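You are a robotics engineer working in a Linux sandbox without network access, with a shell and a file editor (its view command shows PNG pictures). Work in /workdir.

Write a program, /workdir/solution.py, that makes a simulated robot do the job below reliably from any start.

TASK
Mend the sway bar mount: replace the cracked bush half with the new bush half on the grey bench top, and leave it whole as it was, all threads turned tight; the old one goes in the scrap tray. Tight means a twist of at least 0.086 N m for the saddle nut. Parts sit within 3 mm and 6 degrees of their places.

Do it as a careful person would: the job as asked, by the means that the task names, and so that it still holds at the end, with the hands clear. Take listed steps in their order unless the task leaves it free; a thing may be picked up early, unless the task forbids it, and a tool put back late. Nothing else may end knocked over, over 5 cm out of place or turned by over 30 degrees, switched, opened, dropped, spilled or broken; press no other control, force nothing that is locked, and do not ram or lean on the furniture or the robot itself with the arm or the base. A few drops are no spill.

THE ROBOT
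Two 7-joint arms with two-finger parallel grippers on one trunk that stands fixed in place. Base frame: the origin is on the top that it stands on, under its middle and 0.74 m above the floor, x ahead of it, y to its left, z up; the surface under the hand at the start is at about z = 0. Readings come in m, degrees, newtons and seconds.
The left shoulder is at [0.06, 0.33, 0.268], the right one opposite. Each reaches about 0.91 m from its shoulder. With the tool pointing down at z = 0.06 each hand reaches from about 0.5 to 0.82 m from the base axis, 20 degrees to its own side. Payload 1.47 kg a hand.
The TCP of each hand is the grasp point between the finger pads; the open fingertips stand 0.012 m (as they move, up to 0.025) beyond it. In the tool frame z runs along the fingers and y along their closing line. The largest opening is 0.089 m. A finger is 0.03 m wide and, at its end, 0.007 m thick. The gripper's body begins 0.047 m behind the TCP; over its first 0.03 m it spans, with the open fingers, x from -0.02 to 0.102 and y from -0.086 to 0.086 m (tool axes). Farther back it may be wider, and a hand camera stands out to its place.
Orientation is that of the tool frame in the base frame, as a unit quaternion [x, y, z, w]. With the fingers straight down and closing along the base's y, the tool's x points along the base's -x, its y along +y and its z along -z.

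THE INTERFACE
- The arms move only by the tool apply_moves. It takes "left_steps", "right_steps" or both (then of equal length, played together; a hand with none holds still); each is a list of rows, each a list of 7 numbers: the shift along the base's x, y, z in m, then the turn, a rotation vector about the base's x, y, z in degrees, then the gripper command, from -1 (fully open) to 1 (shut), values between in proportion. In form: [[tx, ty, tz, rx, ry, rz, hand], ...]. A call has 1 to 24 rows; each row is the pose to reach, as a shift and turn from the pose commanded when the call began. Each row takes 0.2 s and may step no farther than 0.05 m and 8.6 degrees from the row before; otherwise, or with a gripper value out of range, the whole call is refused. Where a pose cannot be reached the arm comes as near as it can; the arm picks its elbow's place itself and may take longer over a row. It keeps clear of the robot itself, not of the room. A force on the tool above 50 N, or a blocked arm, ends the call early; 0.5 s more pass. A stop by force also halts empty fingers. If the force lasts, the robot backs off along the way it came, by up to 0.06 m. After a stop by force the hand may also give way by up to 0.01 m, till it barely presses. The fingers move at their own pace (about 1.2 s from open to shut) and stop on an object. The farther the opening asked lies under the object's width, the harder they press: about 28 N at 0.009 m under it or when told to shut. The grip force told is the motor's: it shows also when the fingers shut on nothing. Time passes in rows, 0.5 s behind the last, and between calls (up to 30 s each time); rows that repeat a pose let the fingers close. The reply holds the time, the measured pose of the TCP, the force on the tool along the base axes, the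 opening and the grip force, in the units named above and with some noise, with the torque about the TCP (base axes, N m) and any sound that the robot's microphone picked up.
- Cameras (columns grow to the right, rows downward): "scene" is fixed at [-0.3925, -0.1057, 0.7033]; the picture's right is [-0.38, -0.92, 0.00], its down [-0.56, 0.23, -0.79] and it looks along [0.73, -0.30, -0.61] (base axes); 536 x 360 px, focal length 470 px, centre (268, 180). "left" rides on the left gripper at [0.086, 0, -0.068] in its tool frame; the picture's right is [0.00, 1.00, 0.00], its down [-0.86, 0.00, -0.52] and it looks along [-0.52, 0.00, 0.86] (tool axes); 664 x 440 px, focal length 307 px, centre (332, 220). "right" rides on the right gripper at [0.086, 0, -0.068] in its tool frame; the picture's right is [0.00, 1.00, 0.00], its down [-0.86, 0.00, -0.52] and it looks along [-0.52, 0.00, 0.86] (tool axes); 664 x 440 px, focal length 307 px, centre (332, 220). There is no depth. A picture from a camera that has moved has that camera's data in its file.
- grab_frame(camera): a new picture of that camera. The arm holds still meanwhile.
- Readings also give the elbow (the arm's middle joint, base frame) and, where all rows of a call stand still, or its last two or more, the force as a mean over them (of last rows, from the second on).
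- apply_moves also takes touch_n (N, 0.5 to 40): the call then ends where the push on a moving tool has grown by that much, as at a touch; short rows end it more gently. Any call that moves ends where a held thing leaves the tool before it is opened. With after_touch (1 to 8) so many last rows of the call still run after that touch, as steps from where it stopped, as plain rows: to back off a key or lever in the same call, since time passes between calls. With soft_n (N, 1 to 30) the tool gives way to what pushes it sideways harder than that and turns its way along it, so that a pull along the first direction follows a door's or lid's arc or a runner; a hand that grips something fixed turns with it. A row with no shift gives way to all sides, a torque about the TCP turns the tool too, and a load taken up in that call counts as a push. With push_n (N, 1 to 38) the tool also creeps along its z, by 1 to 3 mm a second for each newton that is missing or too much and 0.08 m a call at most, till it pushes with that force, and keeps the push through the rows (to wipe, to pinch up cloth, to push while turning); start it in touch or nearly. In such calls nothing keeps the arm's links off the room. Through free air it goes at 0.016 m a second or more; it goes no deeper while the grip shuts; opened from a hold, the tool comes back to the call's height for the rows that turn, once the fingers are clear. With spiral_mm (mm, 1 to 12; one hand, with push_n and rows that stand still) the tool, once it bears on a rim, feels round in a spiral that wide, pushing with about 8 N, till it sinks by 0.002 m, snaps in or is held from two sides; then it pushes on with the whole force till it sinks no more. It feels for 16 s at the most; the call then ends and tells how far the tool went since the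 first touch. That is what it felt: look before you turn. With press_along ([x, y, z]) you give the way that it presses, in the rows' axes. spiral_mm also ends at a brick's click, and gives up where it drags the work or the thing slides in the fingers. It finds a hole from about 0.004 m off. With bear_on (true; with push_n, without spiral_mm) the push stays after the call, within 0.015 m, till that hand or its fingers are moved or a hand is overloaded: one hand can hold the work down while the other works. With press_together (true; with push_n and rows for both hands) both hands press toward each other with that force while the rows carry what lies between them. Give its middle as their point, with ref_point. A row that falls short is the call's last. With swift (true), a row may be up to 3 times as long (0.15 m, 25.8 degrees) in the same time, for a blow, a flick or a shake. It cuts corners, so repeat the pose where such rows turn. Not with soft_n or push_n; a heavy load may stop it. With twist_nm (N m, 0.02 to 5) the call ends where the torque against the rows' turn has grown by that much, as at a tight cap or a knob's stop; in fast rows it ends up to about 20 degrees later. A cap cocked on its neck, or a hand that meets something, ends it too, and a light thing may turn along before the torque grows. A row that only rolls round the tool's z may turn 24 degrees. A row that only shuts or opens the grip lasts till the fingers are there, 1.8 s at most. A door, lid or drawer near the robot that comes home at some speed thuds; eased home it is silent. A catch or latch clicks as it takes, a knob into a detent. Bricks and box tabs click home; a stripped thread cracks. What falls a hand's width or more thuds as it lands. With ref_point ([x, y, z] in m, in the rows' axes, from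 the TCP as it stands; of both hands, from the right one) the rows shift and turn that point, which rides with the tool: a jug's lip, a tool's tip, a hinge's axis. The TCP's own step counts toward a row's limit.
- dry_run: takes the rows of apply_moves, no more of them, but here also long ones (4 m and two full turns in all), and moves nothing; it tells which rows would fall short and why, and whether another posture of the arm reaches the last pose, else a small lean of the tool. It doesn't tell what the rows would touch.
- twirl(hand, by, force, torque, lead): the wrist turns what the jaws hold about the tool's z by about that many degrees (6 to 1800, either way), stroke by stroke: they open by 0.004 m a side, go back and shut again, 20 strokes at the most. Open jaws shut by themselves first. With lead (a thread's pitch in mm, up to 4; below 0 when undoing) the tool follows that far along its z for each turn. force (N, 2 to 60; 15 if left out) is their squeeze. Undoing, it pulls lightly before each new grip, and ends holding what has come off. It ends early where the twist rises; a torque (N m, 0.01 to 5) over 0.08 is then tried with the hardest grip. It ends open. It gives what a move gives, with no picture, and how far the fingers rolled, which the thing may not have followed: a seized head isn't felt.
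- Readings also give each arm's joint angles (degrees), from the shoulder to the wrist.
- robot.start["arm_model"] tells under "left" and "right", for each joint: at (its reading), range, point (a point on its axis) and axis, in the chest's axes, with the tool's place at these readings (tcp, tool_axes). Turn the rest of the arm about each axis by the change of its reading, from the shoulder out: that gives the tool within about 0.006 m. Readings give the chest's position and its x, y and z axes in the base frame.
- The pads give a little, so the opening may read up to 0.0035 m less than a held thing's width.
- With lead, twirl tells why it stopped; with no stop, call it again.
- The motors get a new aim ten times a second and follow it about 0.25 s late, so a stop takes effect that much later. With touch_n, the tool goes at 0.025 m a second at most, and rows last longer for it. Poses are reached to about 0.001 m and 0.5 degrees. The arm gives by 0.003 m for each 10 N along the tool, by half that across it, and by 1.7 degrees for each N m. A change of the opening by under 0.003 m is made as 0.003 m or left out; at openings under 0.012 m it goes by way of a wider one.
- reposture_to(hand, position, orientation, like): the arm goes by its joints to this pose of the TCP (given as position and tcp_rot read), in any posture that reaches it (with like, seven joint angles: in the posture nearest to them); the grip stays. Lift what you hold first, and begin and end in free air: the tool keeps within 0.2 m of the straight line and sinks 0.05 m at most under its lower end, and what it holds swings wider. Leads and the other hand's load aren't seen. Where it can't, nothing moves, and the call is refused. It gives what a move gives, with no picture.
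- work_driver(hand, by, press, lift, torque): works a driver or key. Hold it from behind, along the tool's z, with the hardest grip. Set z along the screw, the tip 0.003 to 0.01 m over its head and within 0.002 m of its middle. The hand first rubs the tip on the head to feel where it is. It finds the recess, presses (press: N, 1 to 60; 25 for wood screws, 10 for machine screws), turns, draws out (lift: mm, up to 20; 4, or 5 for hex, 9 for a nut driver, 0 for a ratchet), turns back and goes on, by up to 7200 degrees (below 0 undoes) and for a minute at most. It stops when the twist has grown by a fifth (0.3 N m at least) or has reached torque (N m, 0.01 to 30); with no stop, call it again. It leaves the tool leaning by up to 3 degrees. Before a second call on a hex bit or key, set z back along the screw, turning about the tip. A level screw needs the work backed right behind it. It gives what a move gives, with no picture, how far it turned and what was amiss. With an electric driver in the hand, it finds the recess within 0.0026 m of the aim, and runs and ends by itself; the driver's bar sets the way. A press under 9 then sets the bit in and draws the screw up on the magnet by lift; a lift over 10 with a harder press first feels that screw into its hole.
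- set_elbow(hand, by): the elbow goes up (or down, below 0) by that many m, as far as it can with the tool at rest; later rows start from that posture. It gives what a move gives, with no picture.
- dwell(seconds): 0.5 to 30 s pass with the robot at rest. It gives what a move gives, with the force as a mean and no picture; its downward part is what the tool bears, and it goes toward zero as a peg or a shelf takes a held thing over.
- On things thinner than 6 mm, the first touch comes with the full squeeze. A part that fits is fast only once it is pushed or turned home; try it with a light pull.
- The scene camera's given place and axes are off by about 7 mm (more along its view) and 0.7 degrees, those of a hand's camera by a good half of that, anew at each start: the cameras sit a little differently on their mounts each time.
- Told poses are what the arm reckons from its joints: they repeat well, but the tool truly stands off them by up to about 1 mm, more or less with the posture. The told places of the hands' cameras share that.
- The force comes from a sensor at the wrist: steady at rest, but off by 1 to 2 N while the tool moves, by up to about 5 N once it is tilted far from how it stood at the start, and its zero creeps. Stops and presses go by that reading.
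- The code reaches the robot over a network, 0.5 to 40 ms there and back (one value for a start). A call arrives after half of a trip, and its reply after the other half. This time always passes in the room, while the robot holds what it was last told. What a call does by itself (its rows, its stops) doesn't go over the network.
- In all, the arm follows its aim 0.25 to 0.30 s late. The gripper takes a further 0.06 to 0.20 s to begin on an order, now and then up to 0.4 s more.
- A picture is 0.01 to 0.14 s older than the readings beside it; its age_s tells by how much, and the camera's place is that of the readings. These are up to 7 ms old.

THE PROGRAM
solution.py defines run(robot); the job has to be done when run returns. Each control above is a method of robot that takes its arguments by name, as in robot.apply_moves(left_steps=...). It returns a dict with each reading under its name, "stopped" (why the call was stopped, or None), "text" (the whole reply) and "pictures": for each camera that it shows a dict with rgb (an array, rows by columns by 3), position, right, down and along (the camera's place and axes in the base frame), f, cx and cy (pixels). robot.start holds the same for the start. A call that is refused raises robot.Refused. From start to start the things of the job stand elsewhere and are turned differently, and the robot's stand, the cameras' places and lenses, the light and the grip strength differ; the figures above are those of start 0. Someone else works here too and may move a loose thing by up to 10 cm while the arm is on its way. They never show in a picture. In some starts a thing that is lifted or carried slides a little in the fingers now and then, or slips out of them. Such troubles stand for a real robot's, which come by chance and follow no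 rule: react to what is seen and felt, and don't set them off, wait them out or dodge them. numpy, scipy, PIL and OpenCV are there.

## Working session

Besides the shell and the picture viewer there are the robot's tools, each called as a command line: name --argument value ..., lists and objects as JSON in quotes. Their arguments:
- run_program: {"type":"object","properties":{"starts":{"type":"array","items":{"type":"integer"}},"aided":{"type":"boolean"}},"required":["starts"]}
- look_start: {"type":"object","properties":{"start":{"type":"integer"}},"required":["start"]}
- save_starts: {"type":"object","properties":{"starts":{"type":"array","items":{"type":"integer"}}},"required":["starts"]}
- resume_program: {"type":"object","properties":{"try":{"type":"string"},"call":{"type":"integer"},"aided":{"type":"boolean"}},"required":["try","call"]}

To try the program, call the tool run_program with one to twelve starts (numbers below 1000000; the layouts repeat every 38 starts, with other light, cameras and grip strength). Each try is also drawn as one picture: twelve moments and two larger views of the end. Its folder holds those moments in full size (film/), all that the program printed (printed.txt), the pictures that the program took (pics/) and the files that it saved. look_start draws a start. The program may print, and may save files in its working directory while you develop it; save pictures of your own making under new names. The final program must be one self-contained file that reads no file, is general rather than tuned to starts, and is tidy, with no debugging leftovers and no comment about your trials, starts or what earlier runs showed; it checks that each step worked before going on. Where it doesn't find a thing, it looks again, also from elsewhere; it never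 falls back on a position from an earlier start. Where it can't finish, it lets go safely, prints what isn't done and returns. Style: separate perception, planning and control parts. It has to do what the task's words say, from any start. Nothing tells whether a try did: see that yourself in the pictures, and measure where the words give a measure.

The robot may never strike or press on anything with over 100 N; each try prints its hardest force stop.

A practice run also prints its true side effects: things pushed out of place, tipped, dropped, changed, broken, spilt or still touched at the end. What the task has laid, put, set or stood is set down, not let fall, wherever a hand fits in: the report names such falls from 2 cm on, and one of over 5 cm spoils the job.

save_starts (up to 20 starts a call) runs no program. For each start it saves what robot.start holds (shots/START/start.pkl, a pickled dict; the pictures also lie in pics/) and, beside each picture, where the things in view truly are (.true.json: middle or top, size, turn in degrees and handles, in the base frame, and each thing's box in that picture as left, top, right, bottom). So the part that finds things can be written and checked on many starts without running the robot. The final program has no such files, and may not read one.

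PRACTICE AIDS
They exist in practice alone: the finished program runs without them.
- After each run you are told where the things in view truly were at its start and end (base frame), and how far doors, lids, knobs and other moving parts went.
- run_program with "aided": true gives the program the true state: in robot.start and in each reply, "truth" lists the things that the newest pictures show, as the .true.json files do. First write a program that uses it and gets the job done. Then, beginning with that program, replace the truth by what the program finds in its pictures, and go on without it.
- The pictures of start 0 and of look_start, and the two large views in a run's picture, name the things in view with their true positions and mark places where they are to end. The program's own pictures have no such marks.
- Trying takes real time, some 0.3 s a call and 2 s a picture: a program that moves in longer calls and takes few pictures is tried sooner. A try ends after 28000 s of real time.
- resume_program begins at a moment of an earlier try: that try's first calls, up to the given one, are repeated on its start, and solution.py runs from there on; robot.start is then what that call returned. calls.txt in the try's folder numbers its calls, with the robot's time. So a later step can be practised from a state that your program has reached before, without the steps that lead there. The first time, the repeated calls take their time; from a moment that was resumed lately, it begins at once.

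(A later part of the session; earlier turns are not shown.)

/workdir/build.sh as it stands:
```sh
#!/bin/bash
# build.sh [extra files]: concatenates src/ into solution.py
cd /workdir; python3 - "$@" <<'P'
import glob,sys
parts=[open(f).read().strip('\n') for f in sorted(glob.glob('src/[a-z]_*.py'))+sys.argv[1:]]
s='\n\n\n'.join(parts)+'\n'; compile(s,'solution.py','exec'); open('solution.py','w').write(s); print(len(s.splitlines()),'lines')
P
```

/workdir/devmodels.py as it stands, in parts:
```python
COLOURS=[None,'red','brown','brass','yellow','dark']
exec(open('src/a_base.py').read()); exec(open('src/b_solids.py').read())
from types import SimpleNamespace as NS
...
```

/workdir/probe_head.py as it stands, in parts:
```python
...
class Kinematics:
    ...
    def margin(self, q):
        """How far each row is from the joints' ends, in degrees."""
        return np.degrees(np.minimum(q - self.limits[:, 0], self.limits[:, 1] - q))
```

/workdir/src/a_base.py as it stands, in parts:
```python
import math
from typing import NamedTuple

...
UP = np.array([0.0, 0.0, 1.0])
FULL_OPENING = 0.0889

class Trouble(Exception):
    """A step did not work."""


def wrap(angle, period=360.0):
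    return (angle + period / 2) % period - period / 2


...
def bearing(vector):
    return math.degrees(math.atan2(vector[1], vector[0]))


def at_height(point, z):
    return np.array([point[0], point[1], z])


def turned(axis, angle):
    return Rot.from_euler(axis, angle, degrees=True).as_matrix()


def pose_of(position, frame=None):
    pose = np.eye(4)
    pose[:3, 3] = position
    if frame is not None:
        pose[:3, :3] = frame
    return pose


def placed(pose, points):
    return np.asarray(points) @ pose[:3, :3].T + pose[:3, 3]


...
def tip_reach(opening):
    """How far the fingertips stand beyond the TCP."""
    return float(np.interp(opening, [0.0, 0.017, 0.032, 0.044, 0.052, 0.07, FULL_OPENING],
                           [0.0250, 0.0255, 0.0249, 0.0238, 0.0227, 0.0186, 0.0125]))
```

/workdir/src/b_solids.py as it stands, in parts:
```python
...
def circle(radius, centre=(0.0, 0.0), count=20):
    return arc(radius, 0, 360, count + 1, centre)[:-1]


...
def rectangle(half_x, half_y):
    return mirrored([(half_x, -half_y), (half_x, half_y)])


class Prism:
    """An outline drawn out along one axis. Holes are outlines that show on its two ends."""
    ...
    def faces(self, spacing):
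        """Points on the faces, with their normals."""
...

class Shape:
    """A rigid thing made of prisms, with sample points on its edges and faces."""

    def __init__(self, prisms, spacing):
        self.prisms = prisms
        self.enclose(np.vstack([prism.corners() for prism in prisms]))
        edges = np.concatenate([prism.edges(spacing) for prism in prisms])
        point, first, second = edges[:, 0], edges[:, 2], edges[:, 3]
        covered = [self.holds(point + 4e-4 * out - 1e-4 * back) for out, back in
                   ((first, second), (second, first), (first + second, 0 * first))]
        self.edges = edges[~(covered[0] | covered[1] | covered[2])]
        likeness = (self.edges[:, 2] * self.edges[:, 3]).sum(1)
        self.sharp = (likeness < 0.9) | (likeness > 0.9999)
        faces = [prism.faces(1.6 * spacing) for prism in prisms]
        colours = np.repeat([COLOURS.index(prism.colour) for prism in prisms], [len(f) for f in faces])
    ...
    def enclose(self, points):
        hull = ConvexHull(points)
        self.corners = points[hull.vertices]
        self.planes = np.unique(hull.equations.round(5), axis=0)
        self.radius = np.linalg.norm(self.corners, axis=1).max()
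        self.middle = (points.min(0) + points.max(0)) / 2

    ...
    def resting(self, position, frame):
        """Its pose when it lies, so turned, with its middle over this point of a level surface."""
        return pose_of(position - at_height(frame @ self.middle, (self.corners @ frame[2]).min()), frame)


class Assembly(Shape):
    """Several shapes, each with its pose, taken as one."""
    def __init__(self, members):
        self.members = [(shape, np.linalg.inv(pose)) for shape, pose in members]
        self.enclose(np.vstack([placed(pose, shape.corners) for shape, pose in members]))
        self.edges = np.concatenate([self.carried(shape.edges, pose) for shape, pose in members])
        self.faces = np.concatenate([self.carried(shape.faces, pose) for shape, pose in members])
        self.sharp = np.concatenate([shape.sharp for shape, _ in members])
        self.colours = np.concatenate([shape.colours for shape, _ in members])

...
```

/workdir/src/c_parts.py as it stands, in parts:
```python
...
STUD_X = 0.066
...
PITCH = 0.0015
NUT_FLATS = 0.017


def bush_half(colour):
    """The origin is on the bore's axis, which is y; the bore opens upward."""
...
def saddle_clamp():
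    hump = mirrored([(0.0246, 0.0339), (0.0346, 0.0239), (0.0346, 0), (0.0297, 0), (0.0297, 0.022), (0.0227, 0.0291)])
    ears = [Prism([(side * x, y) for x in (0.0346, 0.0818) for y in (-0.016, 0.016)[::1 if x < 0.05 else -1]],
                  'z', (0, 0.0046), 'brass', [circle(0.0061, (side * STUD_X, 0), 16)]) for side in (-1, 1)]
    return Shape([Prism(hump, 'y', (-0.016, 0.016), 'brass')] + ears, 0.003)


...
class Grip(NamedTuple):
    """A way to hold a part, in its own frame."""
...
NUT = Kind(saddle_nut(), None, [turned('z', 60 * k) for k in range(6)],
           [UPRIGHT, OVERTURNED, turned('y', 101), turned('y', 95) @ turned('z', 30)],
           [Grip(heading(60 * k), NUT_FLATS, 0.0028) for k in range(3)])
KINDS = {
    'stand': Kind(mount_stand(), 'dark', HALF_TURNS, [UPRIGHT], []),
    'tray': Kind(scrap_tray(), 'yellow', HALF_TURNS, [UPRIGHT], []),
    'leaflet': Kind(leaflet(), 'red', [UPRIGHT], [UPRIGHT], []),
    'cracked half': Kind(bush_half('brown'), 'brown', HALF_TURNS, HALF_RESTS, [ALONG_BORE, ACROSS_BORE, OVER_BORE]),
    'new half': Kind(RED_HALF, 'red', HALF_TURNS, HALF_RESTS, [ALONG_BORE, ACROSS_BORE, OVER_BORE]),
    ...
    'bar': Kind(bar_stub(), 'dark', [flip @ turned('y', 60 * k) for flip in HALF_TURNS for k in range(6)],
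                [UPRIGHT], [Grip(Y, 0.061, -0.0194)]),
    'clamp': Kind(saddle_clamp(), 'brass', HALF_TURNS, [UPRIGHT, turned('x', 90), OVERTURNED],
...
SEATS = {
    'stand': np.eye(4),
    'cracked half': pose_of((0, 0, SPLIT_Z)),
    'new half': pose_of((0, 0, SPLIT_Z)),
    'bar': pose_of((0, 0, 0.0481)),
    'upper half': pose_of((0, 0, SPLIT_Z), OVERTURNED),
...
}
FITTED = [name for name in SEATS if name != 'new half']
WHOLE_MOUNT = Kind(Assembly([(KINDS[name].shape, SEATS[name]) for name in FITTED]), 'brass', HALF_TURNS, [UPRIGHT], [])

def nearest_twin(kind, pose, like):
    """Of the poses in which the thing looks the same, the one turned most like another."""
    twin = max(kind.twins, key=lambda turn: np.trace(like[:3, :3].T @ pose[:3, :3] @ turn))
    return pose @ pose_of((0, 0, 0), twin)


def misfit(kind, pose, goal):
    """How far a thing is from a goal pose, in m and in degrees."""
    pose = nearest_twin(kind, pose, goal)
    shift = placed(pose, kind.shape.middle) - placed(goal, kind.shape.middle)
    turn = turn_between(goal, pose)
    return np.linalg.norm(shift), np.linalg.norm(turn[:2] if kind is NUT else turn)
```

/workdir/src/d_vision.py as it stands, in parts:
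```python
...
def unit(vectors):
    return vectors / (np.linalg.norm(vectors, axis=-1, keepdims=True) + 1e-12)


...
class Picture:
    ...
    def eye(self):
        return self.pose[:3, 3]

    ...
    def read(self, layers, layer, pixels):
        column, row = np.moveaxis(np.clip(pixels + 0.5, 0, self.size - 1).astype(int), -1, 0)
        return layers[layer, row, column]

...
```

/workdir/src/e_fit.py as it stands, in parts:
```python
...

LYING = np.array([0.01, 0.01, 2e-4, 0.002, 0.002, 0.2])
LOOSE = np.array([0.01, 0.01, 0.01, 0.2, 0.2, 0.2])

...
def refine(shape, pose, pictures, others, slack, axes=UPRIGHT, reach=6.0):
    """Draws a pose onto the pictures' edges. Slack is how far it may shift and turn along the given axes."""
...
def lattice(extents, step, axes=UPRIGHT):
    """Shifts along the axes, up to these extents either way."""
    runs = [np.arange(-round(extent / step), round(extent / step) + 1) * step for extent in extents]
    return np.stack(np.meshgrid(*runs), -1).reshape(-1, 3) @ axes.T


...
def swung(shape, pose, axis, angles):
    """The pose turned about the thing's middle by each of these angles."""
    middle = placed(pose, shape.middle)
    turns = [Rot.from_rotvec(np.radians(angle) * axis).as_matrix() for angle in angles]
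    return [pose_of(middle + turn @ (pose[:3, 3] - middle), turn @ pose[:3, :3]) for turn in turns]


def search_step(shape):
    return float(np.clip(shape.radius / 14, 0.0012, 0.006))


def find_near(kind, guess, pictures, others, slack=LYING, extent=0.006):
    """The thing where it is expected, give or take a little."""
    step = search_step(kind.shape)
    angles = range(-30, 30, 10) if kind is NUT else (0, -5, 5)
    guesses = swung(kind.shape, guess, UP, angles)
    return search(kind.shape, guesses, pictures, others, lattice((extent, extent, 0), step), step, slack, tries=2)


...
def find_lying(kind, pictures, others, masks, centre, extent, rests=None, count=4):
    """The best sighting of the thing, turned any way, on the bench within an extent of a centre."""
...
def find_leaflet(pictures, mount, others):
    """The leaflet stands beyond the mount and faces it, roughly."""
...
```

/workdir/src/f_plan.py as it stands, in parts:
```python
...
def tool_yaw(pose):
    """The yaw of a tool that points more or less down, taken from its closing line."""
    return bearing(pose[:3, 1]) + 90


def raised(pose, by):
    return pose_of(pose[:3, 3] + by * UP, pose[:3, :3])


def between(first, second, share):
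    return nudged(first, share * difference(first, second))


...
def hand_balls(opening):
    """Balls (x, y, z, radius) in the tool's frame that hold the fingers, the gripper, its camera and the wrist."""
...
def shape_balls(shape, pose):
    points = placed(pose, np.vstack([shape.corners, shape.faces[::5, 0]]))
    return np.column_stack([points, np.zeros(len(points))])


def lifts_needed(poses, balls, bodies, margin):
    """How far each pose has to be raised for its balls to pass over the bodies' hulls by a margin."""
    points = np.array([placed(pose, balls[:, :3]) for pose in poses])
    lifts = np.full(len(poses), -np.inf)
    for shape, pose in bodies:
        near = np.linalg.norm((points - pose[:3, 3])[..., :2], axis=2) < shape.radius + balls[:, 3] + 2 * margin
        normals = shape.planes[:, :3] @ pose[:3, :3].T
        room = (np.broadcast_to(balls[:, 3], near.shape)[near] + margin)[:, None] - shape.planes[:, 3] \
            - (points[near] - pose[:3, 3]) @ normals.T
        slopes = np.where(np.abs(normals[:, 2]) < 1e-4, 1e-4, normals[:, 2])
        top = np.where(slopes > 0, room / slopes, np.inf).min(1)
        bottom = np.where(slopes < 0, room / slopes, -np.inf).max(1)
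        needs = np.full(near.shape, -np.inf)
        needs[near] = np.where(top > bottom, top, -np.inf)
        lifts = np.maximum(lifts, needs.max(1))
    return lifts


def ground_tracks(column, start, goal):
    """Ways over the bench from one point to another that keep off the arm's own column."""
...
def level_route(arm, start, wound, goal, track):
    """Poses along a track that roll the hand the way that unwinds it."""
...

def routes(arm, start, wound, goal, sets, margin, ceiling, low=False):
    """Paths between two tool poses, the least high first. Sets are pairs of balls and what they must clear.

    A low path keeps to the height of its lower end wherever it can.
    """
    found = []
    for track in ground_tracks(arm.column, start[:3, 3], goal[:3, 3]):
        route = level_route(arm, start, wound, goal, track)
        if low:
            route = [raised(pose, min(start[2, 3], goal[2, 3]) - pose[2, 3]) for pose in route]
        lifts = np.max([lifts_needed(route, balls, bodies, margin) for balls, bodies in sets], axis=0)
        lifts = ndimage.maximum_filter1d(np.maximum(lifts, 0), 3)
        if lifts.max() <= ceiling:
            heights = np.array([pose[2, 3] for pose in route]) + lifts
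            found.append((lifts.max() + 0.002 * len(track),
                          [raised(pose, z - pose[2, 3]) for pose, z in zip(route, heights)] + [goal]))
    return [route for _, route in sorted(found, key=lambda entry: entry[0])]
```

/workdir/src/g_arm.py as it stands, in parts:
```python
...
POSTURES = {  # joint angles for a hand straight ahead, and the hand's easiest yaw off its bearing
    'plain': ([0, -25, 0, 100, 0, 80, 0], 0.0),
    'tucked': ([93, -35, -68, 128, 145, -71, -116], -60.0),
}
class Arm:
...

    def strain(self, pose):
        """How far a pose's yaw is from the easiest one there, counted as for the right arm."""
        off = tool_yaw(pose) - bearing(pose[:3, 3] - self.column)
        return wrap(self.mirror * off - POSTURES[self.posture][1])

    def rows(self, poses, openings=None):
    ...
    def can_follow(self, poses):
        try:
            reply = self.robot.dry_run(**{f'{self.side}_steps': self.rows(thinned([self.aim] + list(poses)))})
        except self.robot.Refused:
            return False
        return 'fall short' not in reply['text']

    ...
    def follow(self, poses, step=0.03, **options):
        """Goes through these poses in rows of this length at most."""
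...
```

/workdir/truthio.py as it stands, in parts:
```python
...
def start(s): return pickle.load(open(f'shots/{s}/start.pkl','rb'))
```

```bash
cd /workdir && python3 - <<'E'
import re
p='src/b_solids.py'; s=open(p).read()
s=s.replace('''class Shape:
    """A rigid thing made of prisms, with sample points on its edges and faces."""

    def __init__(self, prisms, spacing):
        self.prisms = prisms
        self.enclose(np.vstack([prism.corners() for prism in prisms]))
''','''class Hull:
    """The convex cover of some points."""

    def __init__(self, points):
        hull = ConvexHull(points)
        self.corners = points[hull.vertices]
        self.planes = np.unique(hull.equations.round(5), axis=0)
        self.radius = np.linalg.norm(self.corners, axis=1).max()
        self.middle = (points.min(0) + points.max(0)) / 2
        self.pieces = [self]


class Shape(Hull):
    """A rigid thing made of prisms, with sample points on its edges and faces."""

    def __init__(self, prisms, spacing):
        super().__init__(np.vstack([prism.corners() for prism in prisms]))
        self.prisms = prisms
        self.pieces = [Hull(prism.corners()) for prism in prisms]
''')
s=re.sub(r"    def enclose\(self, points\):.*?/ 2\n\n","",s,flags=re.S)
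s=s.replace('''        self.members = [(shape, np.linalg.inv(pose)) for shape, pose in members]
        self.enclose(np.vstack([placed(pose, shape.corners) for shape, pose in members]))
''','''        Hull.__init__(self, np.vstack([placed(pose, shape.corners) for shape, pose in members]))
        self.members = [(shape, np.linalg.inv(pose)) for shape, pose in members]
''')
open(p,'w').write(s)

p='src/c_parts.py'; s=open(p).read()
s=s.replace('''    ears = [Prism([(side * x, y) for x in (0.0346, 0.0818) for y in (-0.016, 0.016)[::1 if x < 0.05 else -1]],
                  'z', (0, 0.0046), 'brass', [circle(0.0061, (side * STUD_X, 0), 16)]) for side in (-1, 1)]
''','''    ears = [Prism(np.add(rectangle(0.0236, 0.016), (side * 0.0582, 0)), 'z', (0, 0.0046), 'brass',
                  [circle(0.0061, (side * STUD_X, 0), 16)]) for side in (-1, 1)]
''')
s=s.replace("Grip(Y, 0.061, -0.0194)","Grip(Y, 0.061, -0.0185)")
s=s.replace("NUT_FLATS = 0.017\n","NUT_FLATS = 0.017\nTRAY_FLOOR = 0.004\nPOST_RADIUS = 0.065\n")
s=s.replace("FITTED = [","NUTS = ['first nut', 'second nut']\nFITTED = [")
s=s.replace("\n\ndef nearest_twin","POST = Shape([Prism(circle(POST_RADIUS, count=12), 'z', (0, 0.03)), Prism(circle(0.048, count=12), 'z', (0.03, 0.12))], 0.05)\n\n\ndef nearest_twin")
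open(p,'w').write(s)

p='src/a_base.py'; s=open(p).read()
s=s.replace('''class Trouble(Exception):
    """A step did not work."""
''','''class Mishap(Exception):
    """A step went wrong in a way that a new try may mend."""


class Trouble(Exception):
    """The job cannot go on."""
''')
open(p,'w').write(s)

p='src/e_fit.py'; s=open(p).read()
s=s.replace('''LYING = np.array([0.01, 0.01, 2e-4, 0.002, 0.002, 0.2])
''','''SURE = 0.55  # the least score of a true sighting
LYING = np.array([0.01, 0.01, 2e-4, 0.002, 0.002, 0.2])  # how far a pose may shift and turn in a fit
ROLLING = np.array([0.01, 0.01, 2e-4, 0.002, 0.1, 0.2])
''')
s=s.replace('''    return search(kind.shape, guesses, pictures, others, lattice((extent, extent, 0), step), step, slack, tries=2)
''','''    axes = turned('z', bearing(guess[:, 0]))
    return search(kind.shape, guesses, pictures, others, lattice((extent, extent, 0), step), step, slack, axes, 2)


def find_held(kind, guess, picture, others):
    """The thing between the fingers: it may have slid and swivelled on the pads."""
    shape, axes, step = kind.shape, picture.tool[:3, :3], search_step(kind.shape)
    firm = refine(shape, guess, [picture], others, np.array([1e-3, 5e-4, 2e-4, 0.01, 0.02, 0.02]), axes, 5.0)
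    guesses = swung(shape, guess, axes[:, 1], (0, -5, 5, -10, 10, -16, 16, -24, 24, -34, 34))
    slid = search(shape, guesses, [picture], others, lattice((0.012, 0, 0.012), step, axes), step,
                  np.array([0.006, 5e-4, 0.004, 0.02, 0.2, 0.02]), axes, 3)
    return slid if slid.score > firm.score + 0.04 else firm
''')
open(p,'w').write(s)

p='src/f_plan.py'; s=open(p).read()
s=s.replace('''    """How far each pose has to be raised for its balls to pass over the bodies' hulls by a margin."""
    points = np.array([placed(pose, balls[:, :3]) for pose in poses])
    lifts = np.full(len(poses), -np.inf)
''','''    """How far each pose has to be raised for its balls to pass over the bench and the bodies' hulls by a margin."""
    points = np.array([placed(pose, balls[:, :3]) for pose in poses])
    lifts = (balls[:, 3] + margin - points[..., 2]).max(1)
''')
s=s[:s.index('def routes(')]+'''def routes(arm, start, wound, goal, needs, posts=(), berth=0.0):
    """Paths from one tool pose to above another, the best first.

    Needs tells how far poses have to be raised. The paths keep a berth from the posts, or what their ends have.
    """
    found = []
    for track in ground_tracks(arm.column, start[:3, 3], goal[:3, 3]):
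        route = level_route(arm, start, wound, goal, track)
        gaps = [np.linalg.norm([pose[:2, 3] - post[:2] for pose in route], axis=1) for post in posts]
        if all(gap.min() > min(berth, gap[0], gap[-1]) - 0.003 for gap in gaps):
            lifts = ndimage.maximum_filter1d(np.maximum(needs(route), 0), 3)
            found.append((lifts.max() + 0.002 * len(track), [raised(pose, lift) for pose, lift in zip(route, lifts)]))
    return [route for _, route in sorted(found, key=lambda entry: entry[0])]
'''
open(p,'w').write(s)
E
cat > src/ee_scene.py <<'E'
# ---------------------------------------------------------------------------- perception: the scene

class Scene:
    """Where the things are, as last seen or put."""

    def __init__(self, posts):
        self.posts = posts
        self.poses = {}
        self.seats = dict(SEATS)
        self.camera_error = np.eye(4)

    def bodies(self, *but):
        return [(KINDS[name].shape, pose) for name, pose in self.poses.items() if name not in but]

    def clutter(self, *but):
        return self.bodies(*but) + [(POST, pose_of(post)) for post in self.posts]

    def seat(self, name):
        return self.poses['stand'] @ self.seats[name]

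    def middle(self, name):
        return placed(self.poses[name], KINDS[name].shape.middle)

    def is_seated(self, name):
        shift, turn = misfit(KINDS[name], self.poses[name], self.seat(name))
        return shift < 0.0025 and turn < 5

    def set_mount(self, pose):
        self.poses.update({name: pose @ SEATS[name] for name in FITTED})

    def survey(self, pictures, centre, extent):
        """Looks for the mount and the things around it. Gives the names of those not found."""
        self.poses = {}
        mount = find_lying(WHOLE_MOUNT, pictures, [], self.clutter(), centre, extent, count=5)
        note('mount', mount)
        if not mount or mount.score < SURE - 0.05:
            return ['mount']
        self.set_mount(nearest_twin(WHOLE_MOUNT, mount.pose, pose_of((0, 0, 0), turned('z', -90))))
        others = ['leaflet', 'tray', 'new half']
        for name in others:
            if name == 'leaflet':
                seen = find_leaflet(pictures, self.poses['stand'], self.bodies())
            else:
                seen = find_lying(KINDS[name], pictures, self.bodies(), self.clutter(), centre, extent)
            note(name, seen)
            if seen and seen.score > SURE:
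                self.poses[name] = seen.pose
        return [name for name in others if name not in self.poses]

    def calibrate(self, pictures):
        """Sets the mount's pose and the camera's error from close views of the whole mount."""
        others = self.bodies(*FITTED)
        mount, views = self.poses['stand'], []
        for index in 2 * list(range(len(pictures))):
            picture = pictures[index]
            picture.pose = picture.told @ self.camera_error
            seen = find_near(WHOLE_MOUNT, mount, [picture], others, LOOSE, 0.012)
            note('view', seen)
            views = [view for view in views if view[0] is not picture] + [(picture, seen)] * bool(seen.score > SURE)
            if views:
                mount, self.camera_error = calibrate(views, mount, self.camera_error)
        self.set_mount(mount)
        return len(views) >= 3

    def check(self, name, pictures, *but):
        """Fits a thing where it is thought to be. Tells whether it is there."""
        slack = ROLLING if name == 'bar' else LYING
        seen = find_near(KINDS[name], self.poses[name], pictures, self.bodies(name, *but), slack)
        note(name, seen)
        if seen.score > SURE:
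            self.poses[name] = seen.pose
        return seen.score > SURE

    def search(self, name, pictures, extent):
        """Looks for a thing that is not where it was thought to be. Tells whether it is found."""
        kind, others = KINDS[name], self.bodies(name)
        found = [find_lying(kind, pictures, others, self.clutter(name), self.middle(name), extent, count=6)]
        if name in SEATS:
            found.append(find_near(kind, self.seat(name), pictures, others, ROLLING))
        found = [seen for seen in found if seen and seen.score > SURE]
        if found:
            seen = max(found, key=lambda sighting: sighting.score)
            note('found ' + name, seen)
            self.poses[name] = nearest_twin(kind, seen.pose, self.poses[name])
        return bool(found)

    def mount_offset(self, picture, held):
        """The move that takes the mount, as it is known, to where this picture shows it."""
        names = [name for name in SEATS if name != held and self.is_seated(name)]
        back = np.linalg.inv(self.poses['stand'])
        whole = Assembly([(KINDS[name].shape, back @ self.poses[name]) for name in names])
        slack = np.array([1e-3, 1e-3, 2e-4, 0.002, 0.002, 0.005])
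        seen = refine(whole, self.poses['stand'], [picture], self.bodies(*names), slack, reach=4.0)
        note('stand', seen)
        return seen.pose @ back if seen.score > SURE - 0.1 else np.eye(4)
E
cat > src/ff_moves.py <<'E'
# ---------------------------------------------------------------------------- planning: moves

STROKE = 120.0  # degrees that a nut is turned in one grip


class Hold(NamedTuple):
    name: str
    grip: Grip
    pose: np.ndarray  # the part's pose in the tool's frame

    @property
    def gape(self):
        """The opening that frees the part."""
        return min(FULL_OPENING, self.grip.width + 0.015)

    def tool_for(self, pose):
        return pose @ np.linalg.inv(self.pose)


class Planner:
    """Chooses grips, places and paths that are clear of the scene and that the arm can follow."""

    def __init__(self, arm, scene):
        self.arm, self.scene = arm, scene

    def effort(self, tool):
        lean = math.degrees(math.acos(np.clip(-tool[2, 2], -1, 1)))
        return (self.arm.strain(tool) / 90) ** 2 + lean / 45

    def crowding(self, tool, hold):
        """How far the hand would have to be raised there to be clear of all but its part."""
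        pieces = [(piece, pose) for shape, pose in self.scene.bodies(hold.name, *self.scene.around(tool))
                  for piece in shape.pieces]
        balls = np.vstack([hand_balls(hold.gape), hand_balls(hold.grip.width)])
        return lifts_needed([tool], balls, pieces, 0.0005)[0]

    def grasps(self, name):
        """The clear ways to grip a part where it is, as (cost, tool pose, hold)."""
        pose, found = self.scene.poses[name], []
        for rank, grip in enumerate(KINDS[name].grips):
            closing = pose[:3, :3] @ grip.axis
            if abs(closing[2]) > 0.6:
                continue
            down = unit(closing * closing[2] - UP)
            for side, lean in itertools.product((closing, -closing), (0, -30, 30, -60)):
                frame = np.column_stack([np.cross(side, down), side, down]) @ turned('y', lean)
                tool = pose_of(self.scene.middle(name) + frame[:, 2] * (grip.depth - tip_reach(grip.width)), frame)
                lift = max(0, self.crowding(tool, Hold(name, grip, None)))
                if lift < max(0.001, 0.8 * grip.depth):
                    tool = raised(tool, lift)
                    cost = self.effort(tool) + 100 * lift + (0 if KINDS[name] is NUT else rank)
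                    found.append((cost, tool, Hold(name, grip, np.linalg.inv(tool) @ pose)))
        return sorted(found, key=lambda entry: entry[0])

    def on_seat(self, hold):
        """The tool poses that seat a held part, as (cost, pose). An old part goes back as it was."""
        kind, found = KINDS[hold.name], []
        for rank, twin in enumerate(kind.twins):
            tool = hold.tool_for(self.scene.seat(hold.name) @ pose_of((0, 0, 0), twin))
            if tool[2, 2] < -math.cos(math.radians(12 if kind is NUT else 35)) and self.crowding(tool, hold) < 0.002:
                if kind is not NUT:
                    found.append((self.effort(tool) + 2 * (rank > 0 and hold.name in FITTED), tool))
                else:
                    found.append((self.effort(tool) + self.effort(spun(tool, tool[:3, 3], -STROKE)), tool))
        return sorted(found, key=lambda entry: entry[0])

    def lying_frames(self, hold):
        """Tool frames in which a held part rests on a level surface, as (cost, frame)."""
        kind, options = KINDS[hold.name], []
        for rest, twin in itertools.product(kind.rests, kind.twins):
            frame = rest @ twin @ hold.pose[:3, :3].T
            if frame[2, 2] < -0.4 and abs(frame[2, 1]) < 0.35 and frame[2, 0] > -0.6:
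                upset = 1 - (rest @ twin)[2] @ SEATS[hold.name][2, :3]
                options.append((4 * upset * (hold.name != 'cracked half') + 2 * frame[2, 2] + 2, frame))
        if not options:
            return []
        cost, frame = min(options, key=lambda entry: entry[0])
        return [(cost, turned('z', yaw) @ frame) for yaw in range(0, 360, 20)]

    def in_tray(self, hold):
        floor = self.scene.poses['tray'][:3, 3] + TRAY_FLOOR * UP
        tools = [hold.tool_for(KINDS[hold.name].shape.resting(floor, frame @ hold.pose[:3, :3]))
                 for _, frame in self.lying_frames(hold)]
        return sorted([(self.effort(tool), tool) for tool in tools], key=lambda entry: entry[0])[:8:2]

    def on_bench(self, hold):
        """Tool poses that lay a held part on a free spot, where its best grip is easy, as (cost, pose)."""
        kind, scene = KINDS[hold.name], self.scene
        room = BenchRoom(scene, hold.name)
        spots = lattice((0.3, 0.3, 0), 0.015) + at_height(scene.middle(hold.name), 0)
        offsets = spots - self.arm.column
        radii, azimuths = np.linalg.norm(offsets, axis=1), np.degrees(np.arctan2(offsets[:, 1], offsets[:, 0]))
        awkward = 8 * np.linalg.norm(spots - at_height(scene.middle(hold.name), 0), axis=1) \
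            + 25 * (np.maximum(0.23 - radii, 0) + np.maximum(radii - 0.44, 0)) \
            + 25 * np.maximum(0.18 - np.linalg.norm(spots[:, None] - scene.posts, axis=2).min(1), 0)
        options = []
        for cost, frame in self.lying_frames(hold):
            pose = kind.shape.resting(np.zeros(3), frame @ hold.pose[:3, :3])
            free = room.at(spots[:, None] + shape_balls(kind.shape, pose)[:, :3]).min(1)
            strain = self.arm.strain_of(tool_yaw(frame), azimuths)
            best = wrap(self.arm.strain_of(bearing(pose[:3, :3] @ kind.grips[0].axis) + 90, azimuths), 180)
            costs = cost + awkward + (strain / 90) ** 2 + (best / 90) ** 2 + 30 * np.maximum(0.04 - free, 0)
            options += [(costs[k], pose_of(spots[k]) @ hold.tool_for(pose)) for k in np.flatnonzero(free > 0.027)]
        found = []
        for cost, tool in sorted(options, key=lambda entry: entry[0])[:1500]:
            if all(np.linalg.norm(tool[:3, 3] - other[:3, 3]) > 0.05 for _, other in found) \
                    and self.crowding(tool, hold) < 0.001:
                found.append((cost, tool))
                if len(found) == 5:
                    break
        return found

    def free_routes(self, goal):
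        """Paths of the empty hand to above a pose."""
        balls, bodies = hand_balls(self.arm.asked), self.scene.bodies()

        def needs(poses):
            return np.maximum(lifts_needed(poses, balls, bodies, 0.022), lifts_needed(poses, balls, [], 0.06))
        return routes(self.arm, self.arm.aim, self.arm.wound, goal, needs)

    def laden_routes(self, start, wound, goal, hold):
        """Paths to above a pose on which a held part just clears what it passes."""
        shape, bodies = KINDS[hold.name].shape, self.scene.bodies(hold.name)
        load, hand = shape_balls(shape, hold.pose), hand_balls(hold.grip.width)

        def needs(poses):
            return np.maximum(lifts_needed(poses, load, bodies, 0.01), lifts_needed(poses, hand, bodies, 0.01))
        return routes(self.arm, start, wound, goal, needs, self.scene.posts, POST_RADIUS + shape.radius + 0.01)

    def route_to(self, goal, beyond=()):
        """A path of the empty hand to above a pose, from which it can go on through further poses."""
        return next((route for route in self.free_routes(goal)[:3] if self.arm.can_follow(route + list(beyond))), None)

    def delivery(self, hold, places, start, wound, before=()):
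        """The first of the places that a held part can be brought to, and the path to above it."""
        for _, place in places[:5]:
            beyond = [place] + sweep(place, place[:3, 3], -STROKE) * self.is_on_stud(hold, place)
            for route in self.laden_routes(start, wound, place, hold)[:2]:
                if self.arm.can_follow(list(before) + route + beyond):
                    return place, route
        return None

    def is_on_stud(self, hold, tool):
        return hold.name in NUTS and bool((tool @ hold.pose)[2, 3] > 0.04)

    def transfer(self, name, places_for):
        """A grasp from which a part can be brought to one of its places: the tool pose, the hold and the path there."""
        options = []
        for cost, tool, hold in self.grasps(name)[:12]:
            places = places_for(hold)
            if places:
                options.append((cost + places[0][0], tool, hold, places))
        for _, tool, hold, places in sorted(options, key=lambda entry: entry[0])[:5]:
            route = self.route_to(tool, [tool])
            if route and self.delivery(hold, places, tool, self.arm.strain(tool), route + [tool]):
                return tool, hold, route
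        return None

    def wrenching(self, name, turn):
        """A grasp of a nut on its stud from which it can be turned so far."""
        options = [(self.effort(tool) + self.effort(spun(tool, tool[:3, 3], turn)), tool, hold)
                   for _, tool, hold in self.grasps(name) if tool[2, 2] < -0.99]
        for _, tool, hold in sorted(options, key=lambda entry: entry[0]):
            route = self.route_to(tool, [tool] + sweep(tool, tool[:3, 3], turn))
            if route:
                return tool, hold, route
        return None


class BenchRoom:
    """How far points of the bench are from the things on it and from the rim of where it is known to be."""
    CELL = 0.004

    def __init__(self, scene, but):
        self.back = np.linalg.inv(scene.poses['stand'])
        prints = [placed(self.back @ pose, shape.corners)[:, :2] for shape, pose in scene.clutter(but)]
        self.low = np.vstack(prints).min(0) + 0.02
        size = (np.vstack(prints).max(0) - 0.02 - self.low) / self.CELL
        free = np.zeros(size[::-1].astype(int), np.uint8)
        free[1:-1, 1:-1] = 1
        for corners in prints:
            cv2.fillConvexPoly(free, cv2.convexHull(np.round((corners - self.low) / self.CELL).astype(np.int32)), 0)
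        self.gaps = cv2.distanceTransform(free, cv2.DIST_L2, 5) * self.CELL

    def at(self, points):
        cells = np.round((placed(self.back, points)[..., :2] - self.low) / self.CELL).astype(int)
        cells = np.clip(cells, 0, np.array(self.gaps.shape[::-1]) - 1)
        return self.gaps[cells[..., 1], cells[..., 0]]
E
python3 - <<'E'
p='/workdir/src/f_plan.py'; s=open(p).read()
s=s.replace('''def between(first''','''def spun(pose, pivot, angle):
    """A pose turned about the plumb line through a point."""
    return pose_of(pivot, turned('z', angle)) @ pose_of(-pivot) @ pose


def sweep(pose, pivot, angle, step=24.0, rise=0.0):
    """The poses after this one on a screw about the plumb line through a point."""
    shares = np.linspace(0, 1, 1 + math.ceil(abs(angle) / step))[1:]
    return [raised(spun(pose, pivot, share * angle), share * rise) for share in shares]


def between(first''')
open(p,'w').write(s)
p='/workdir/src/a_base.py'; s=open(p).read()
s=s.replace("import math\n","import itertools\nimport math\n")
open(p,'w').write(s)
p='/workdir/src/ee_scene.py'; s=open(p).read()
s=s.replace('''    def is_seated(''','''    def around(self, pose):
        """The tray, if a pose is over its floor."""
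        offset = placed(np.linalg.inv(self.poses['tray']), pose[:3, 3])
        return ['tray'] * bool(abs(offset[0]) < 0.07 and abs(offset[1]) < 0.055)

    def is_seated(''')
open(p,'w').write(s)
p='/workdir/src/g_arm.py'; s=open(p).read()
s=s.replace('''    def strain(self, pose):
        """How far a pose's yaw is from the easiest one there, counted as for the right arm."""
        off = tool_yaw(pose) - bearing(pose[:3, 3] - self.column)
        return wrap(self.mirror * off - POSTURES[self.posture][1])
''','''    def strain_of(self, yaw, azimuth):
        """How far a yaw of the hand is from the easiest one at an azimuth, counted as for the right arm."""
        return wrap(self.mirror * (yaw - azimuth) - POSTURES[self.posture][1])

    def strain(self, pose):
        return self.strain_of(tool_yaw(pose), bearing(pose[:3, 3] - self.column))
''')
open(p,'w').write(s)
E
ls src; sed -i 's/src\/\[a-z\]_\*\.py/src\/[a-z]*_*.py/' build.sh dev.py; python3 -c "import glob;print(sorted(glob.glob('src/[a-z]*_*.py')))"
```

```text
a_base.py
b_solids.py
c_parts.py
d_vision.py
e_fit.py
ee_scene.py
f_plan.py
ff_moves.py
g_arm.py
['src/a_base.py', 'src/b_solids.py', 'src/c_parts.py', 'src/d_vision.py', 'src/e_fit.py', 'src/ee_scene.py', 'src/f_plan.py', 'src/ff_moves.py', 'src/g_arm.py']
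```

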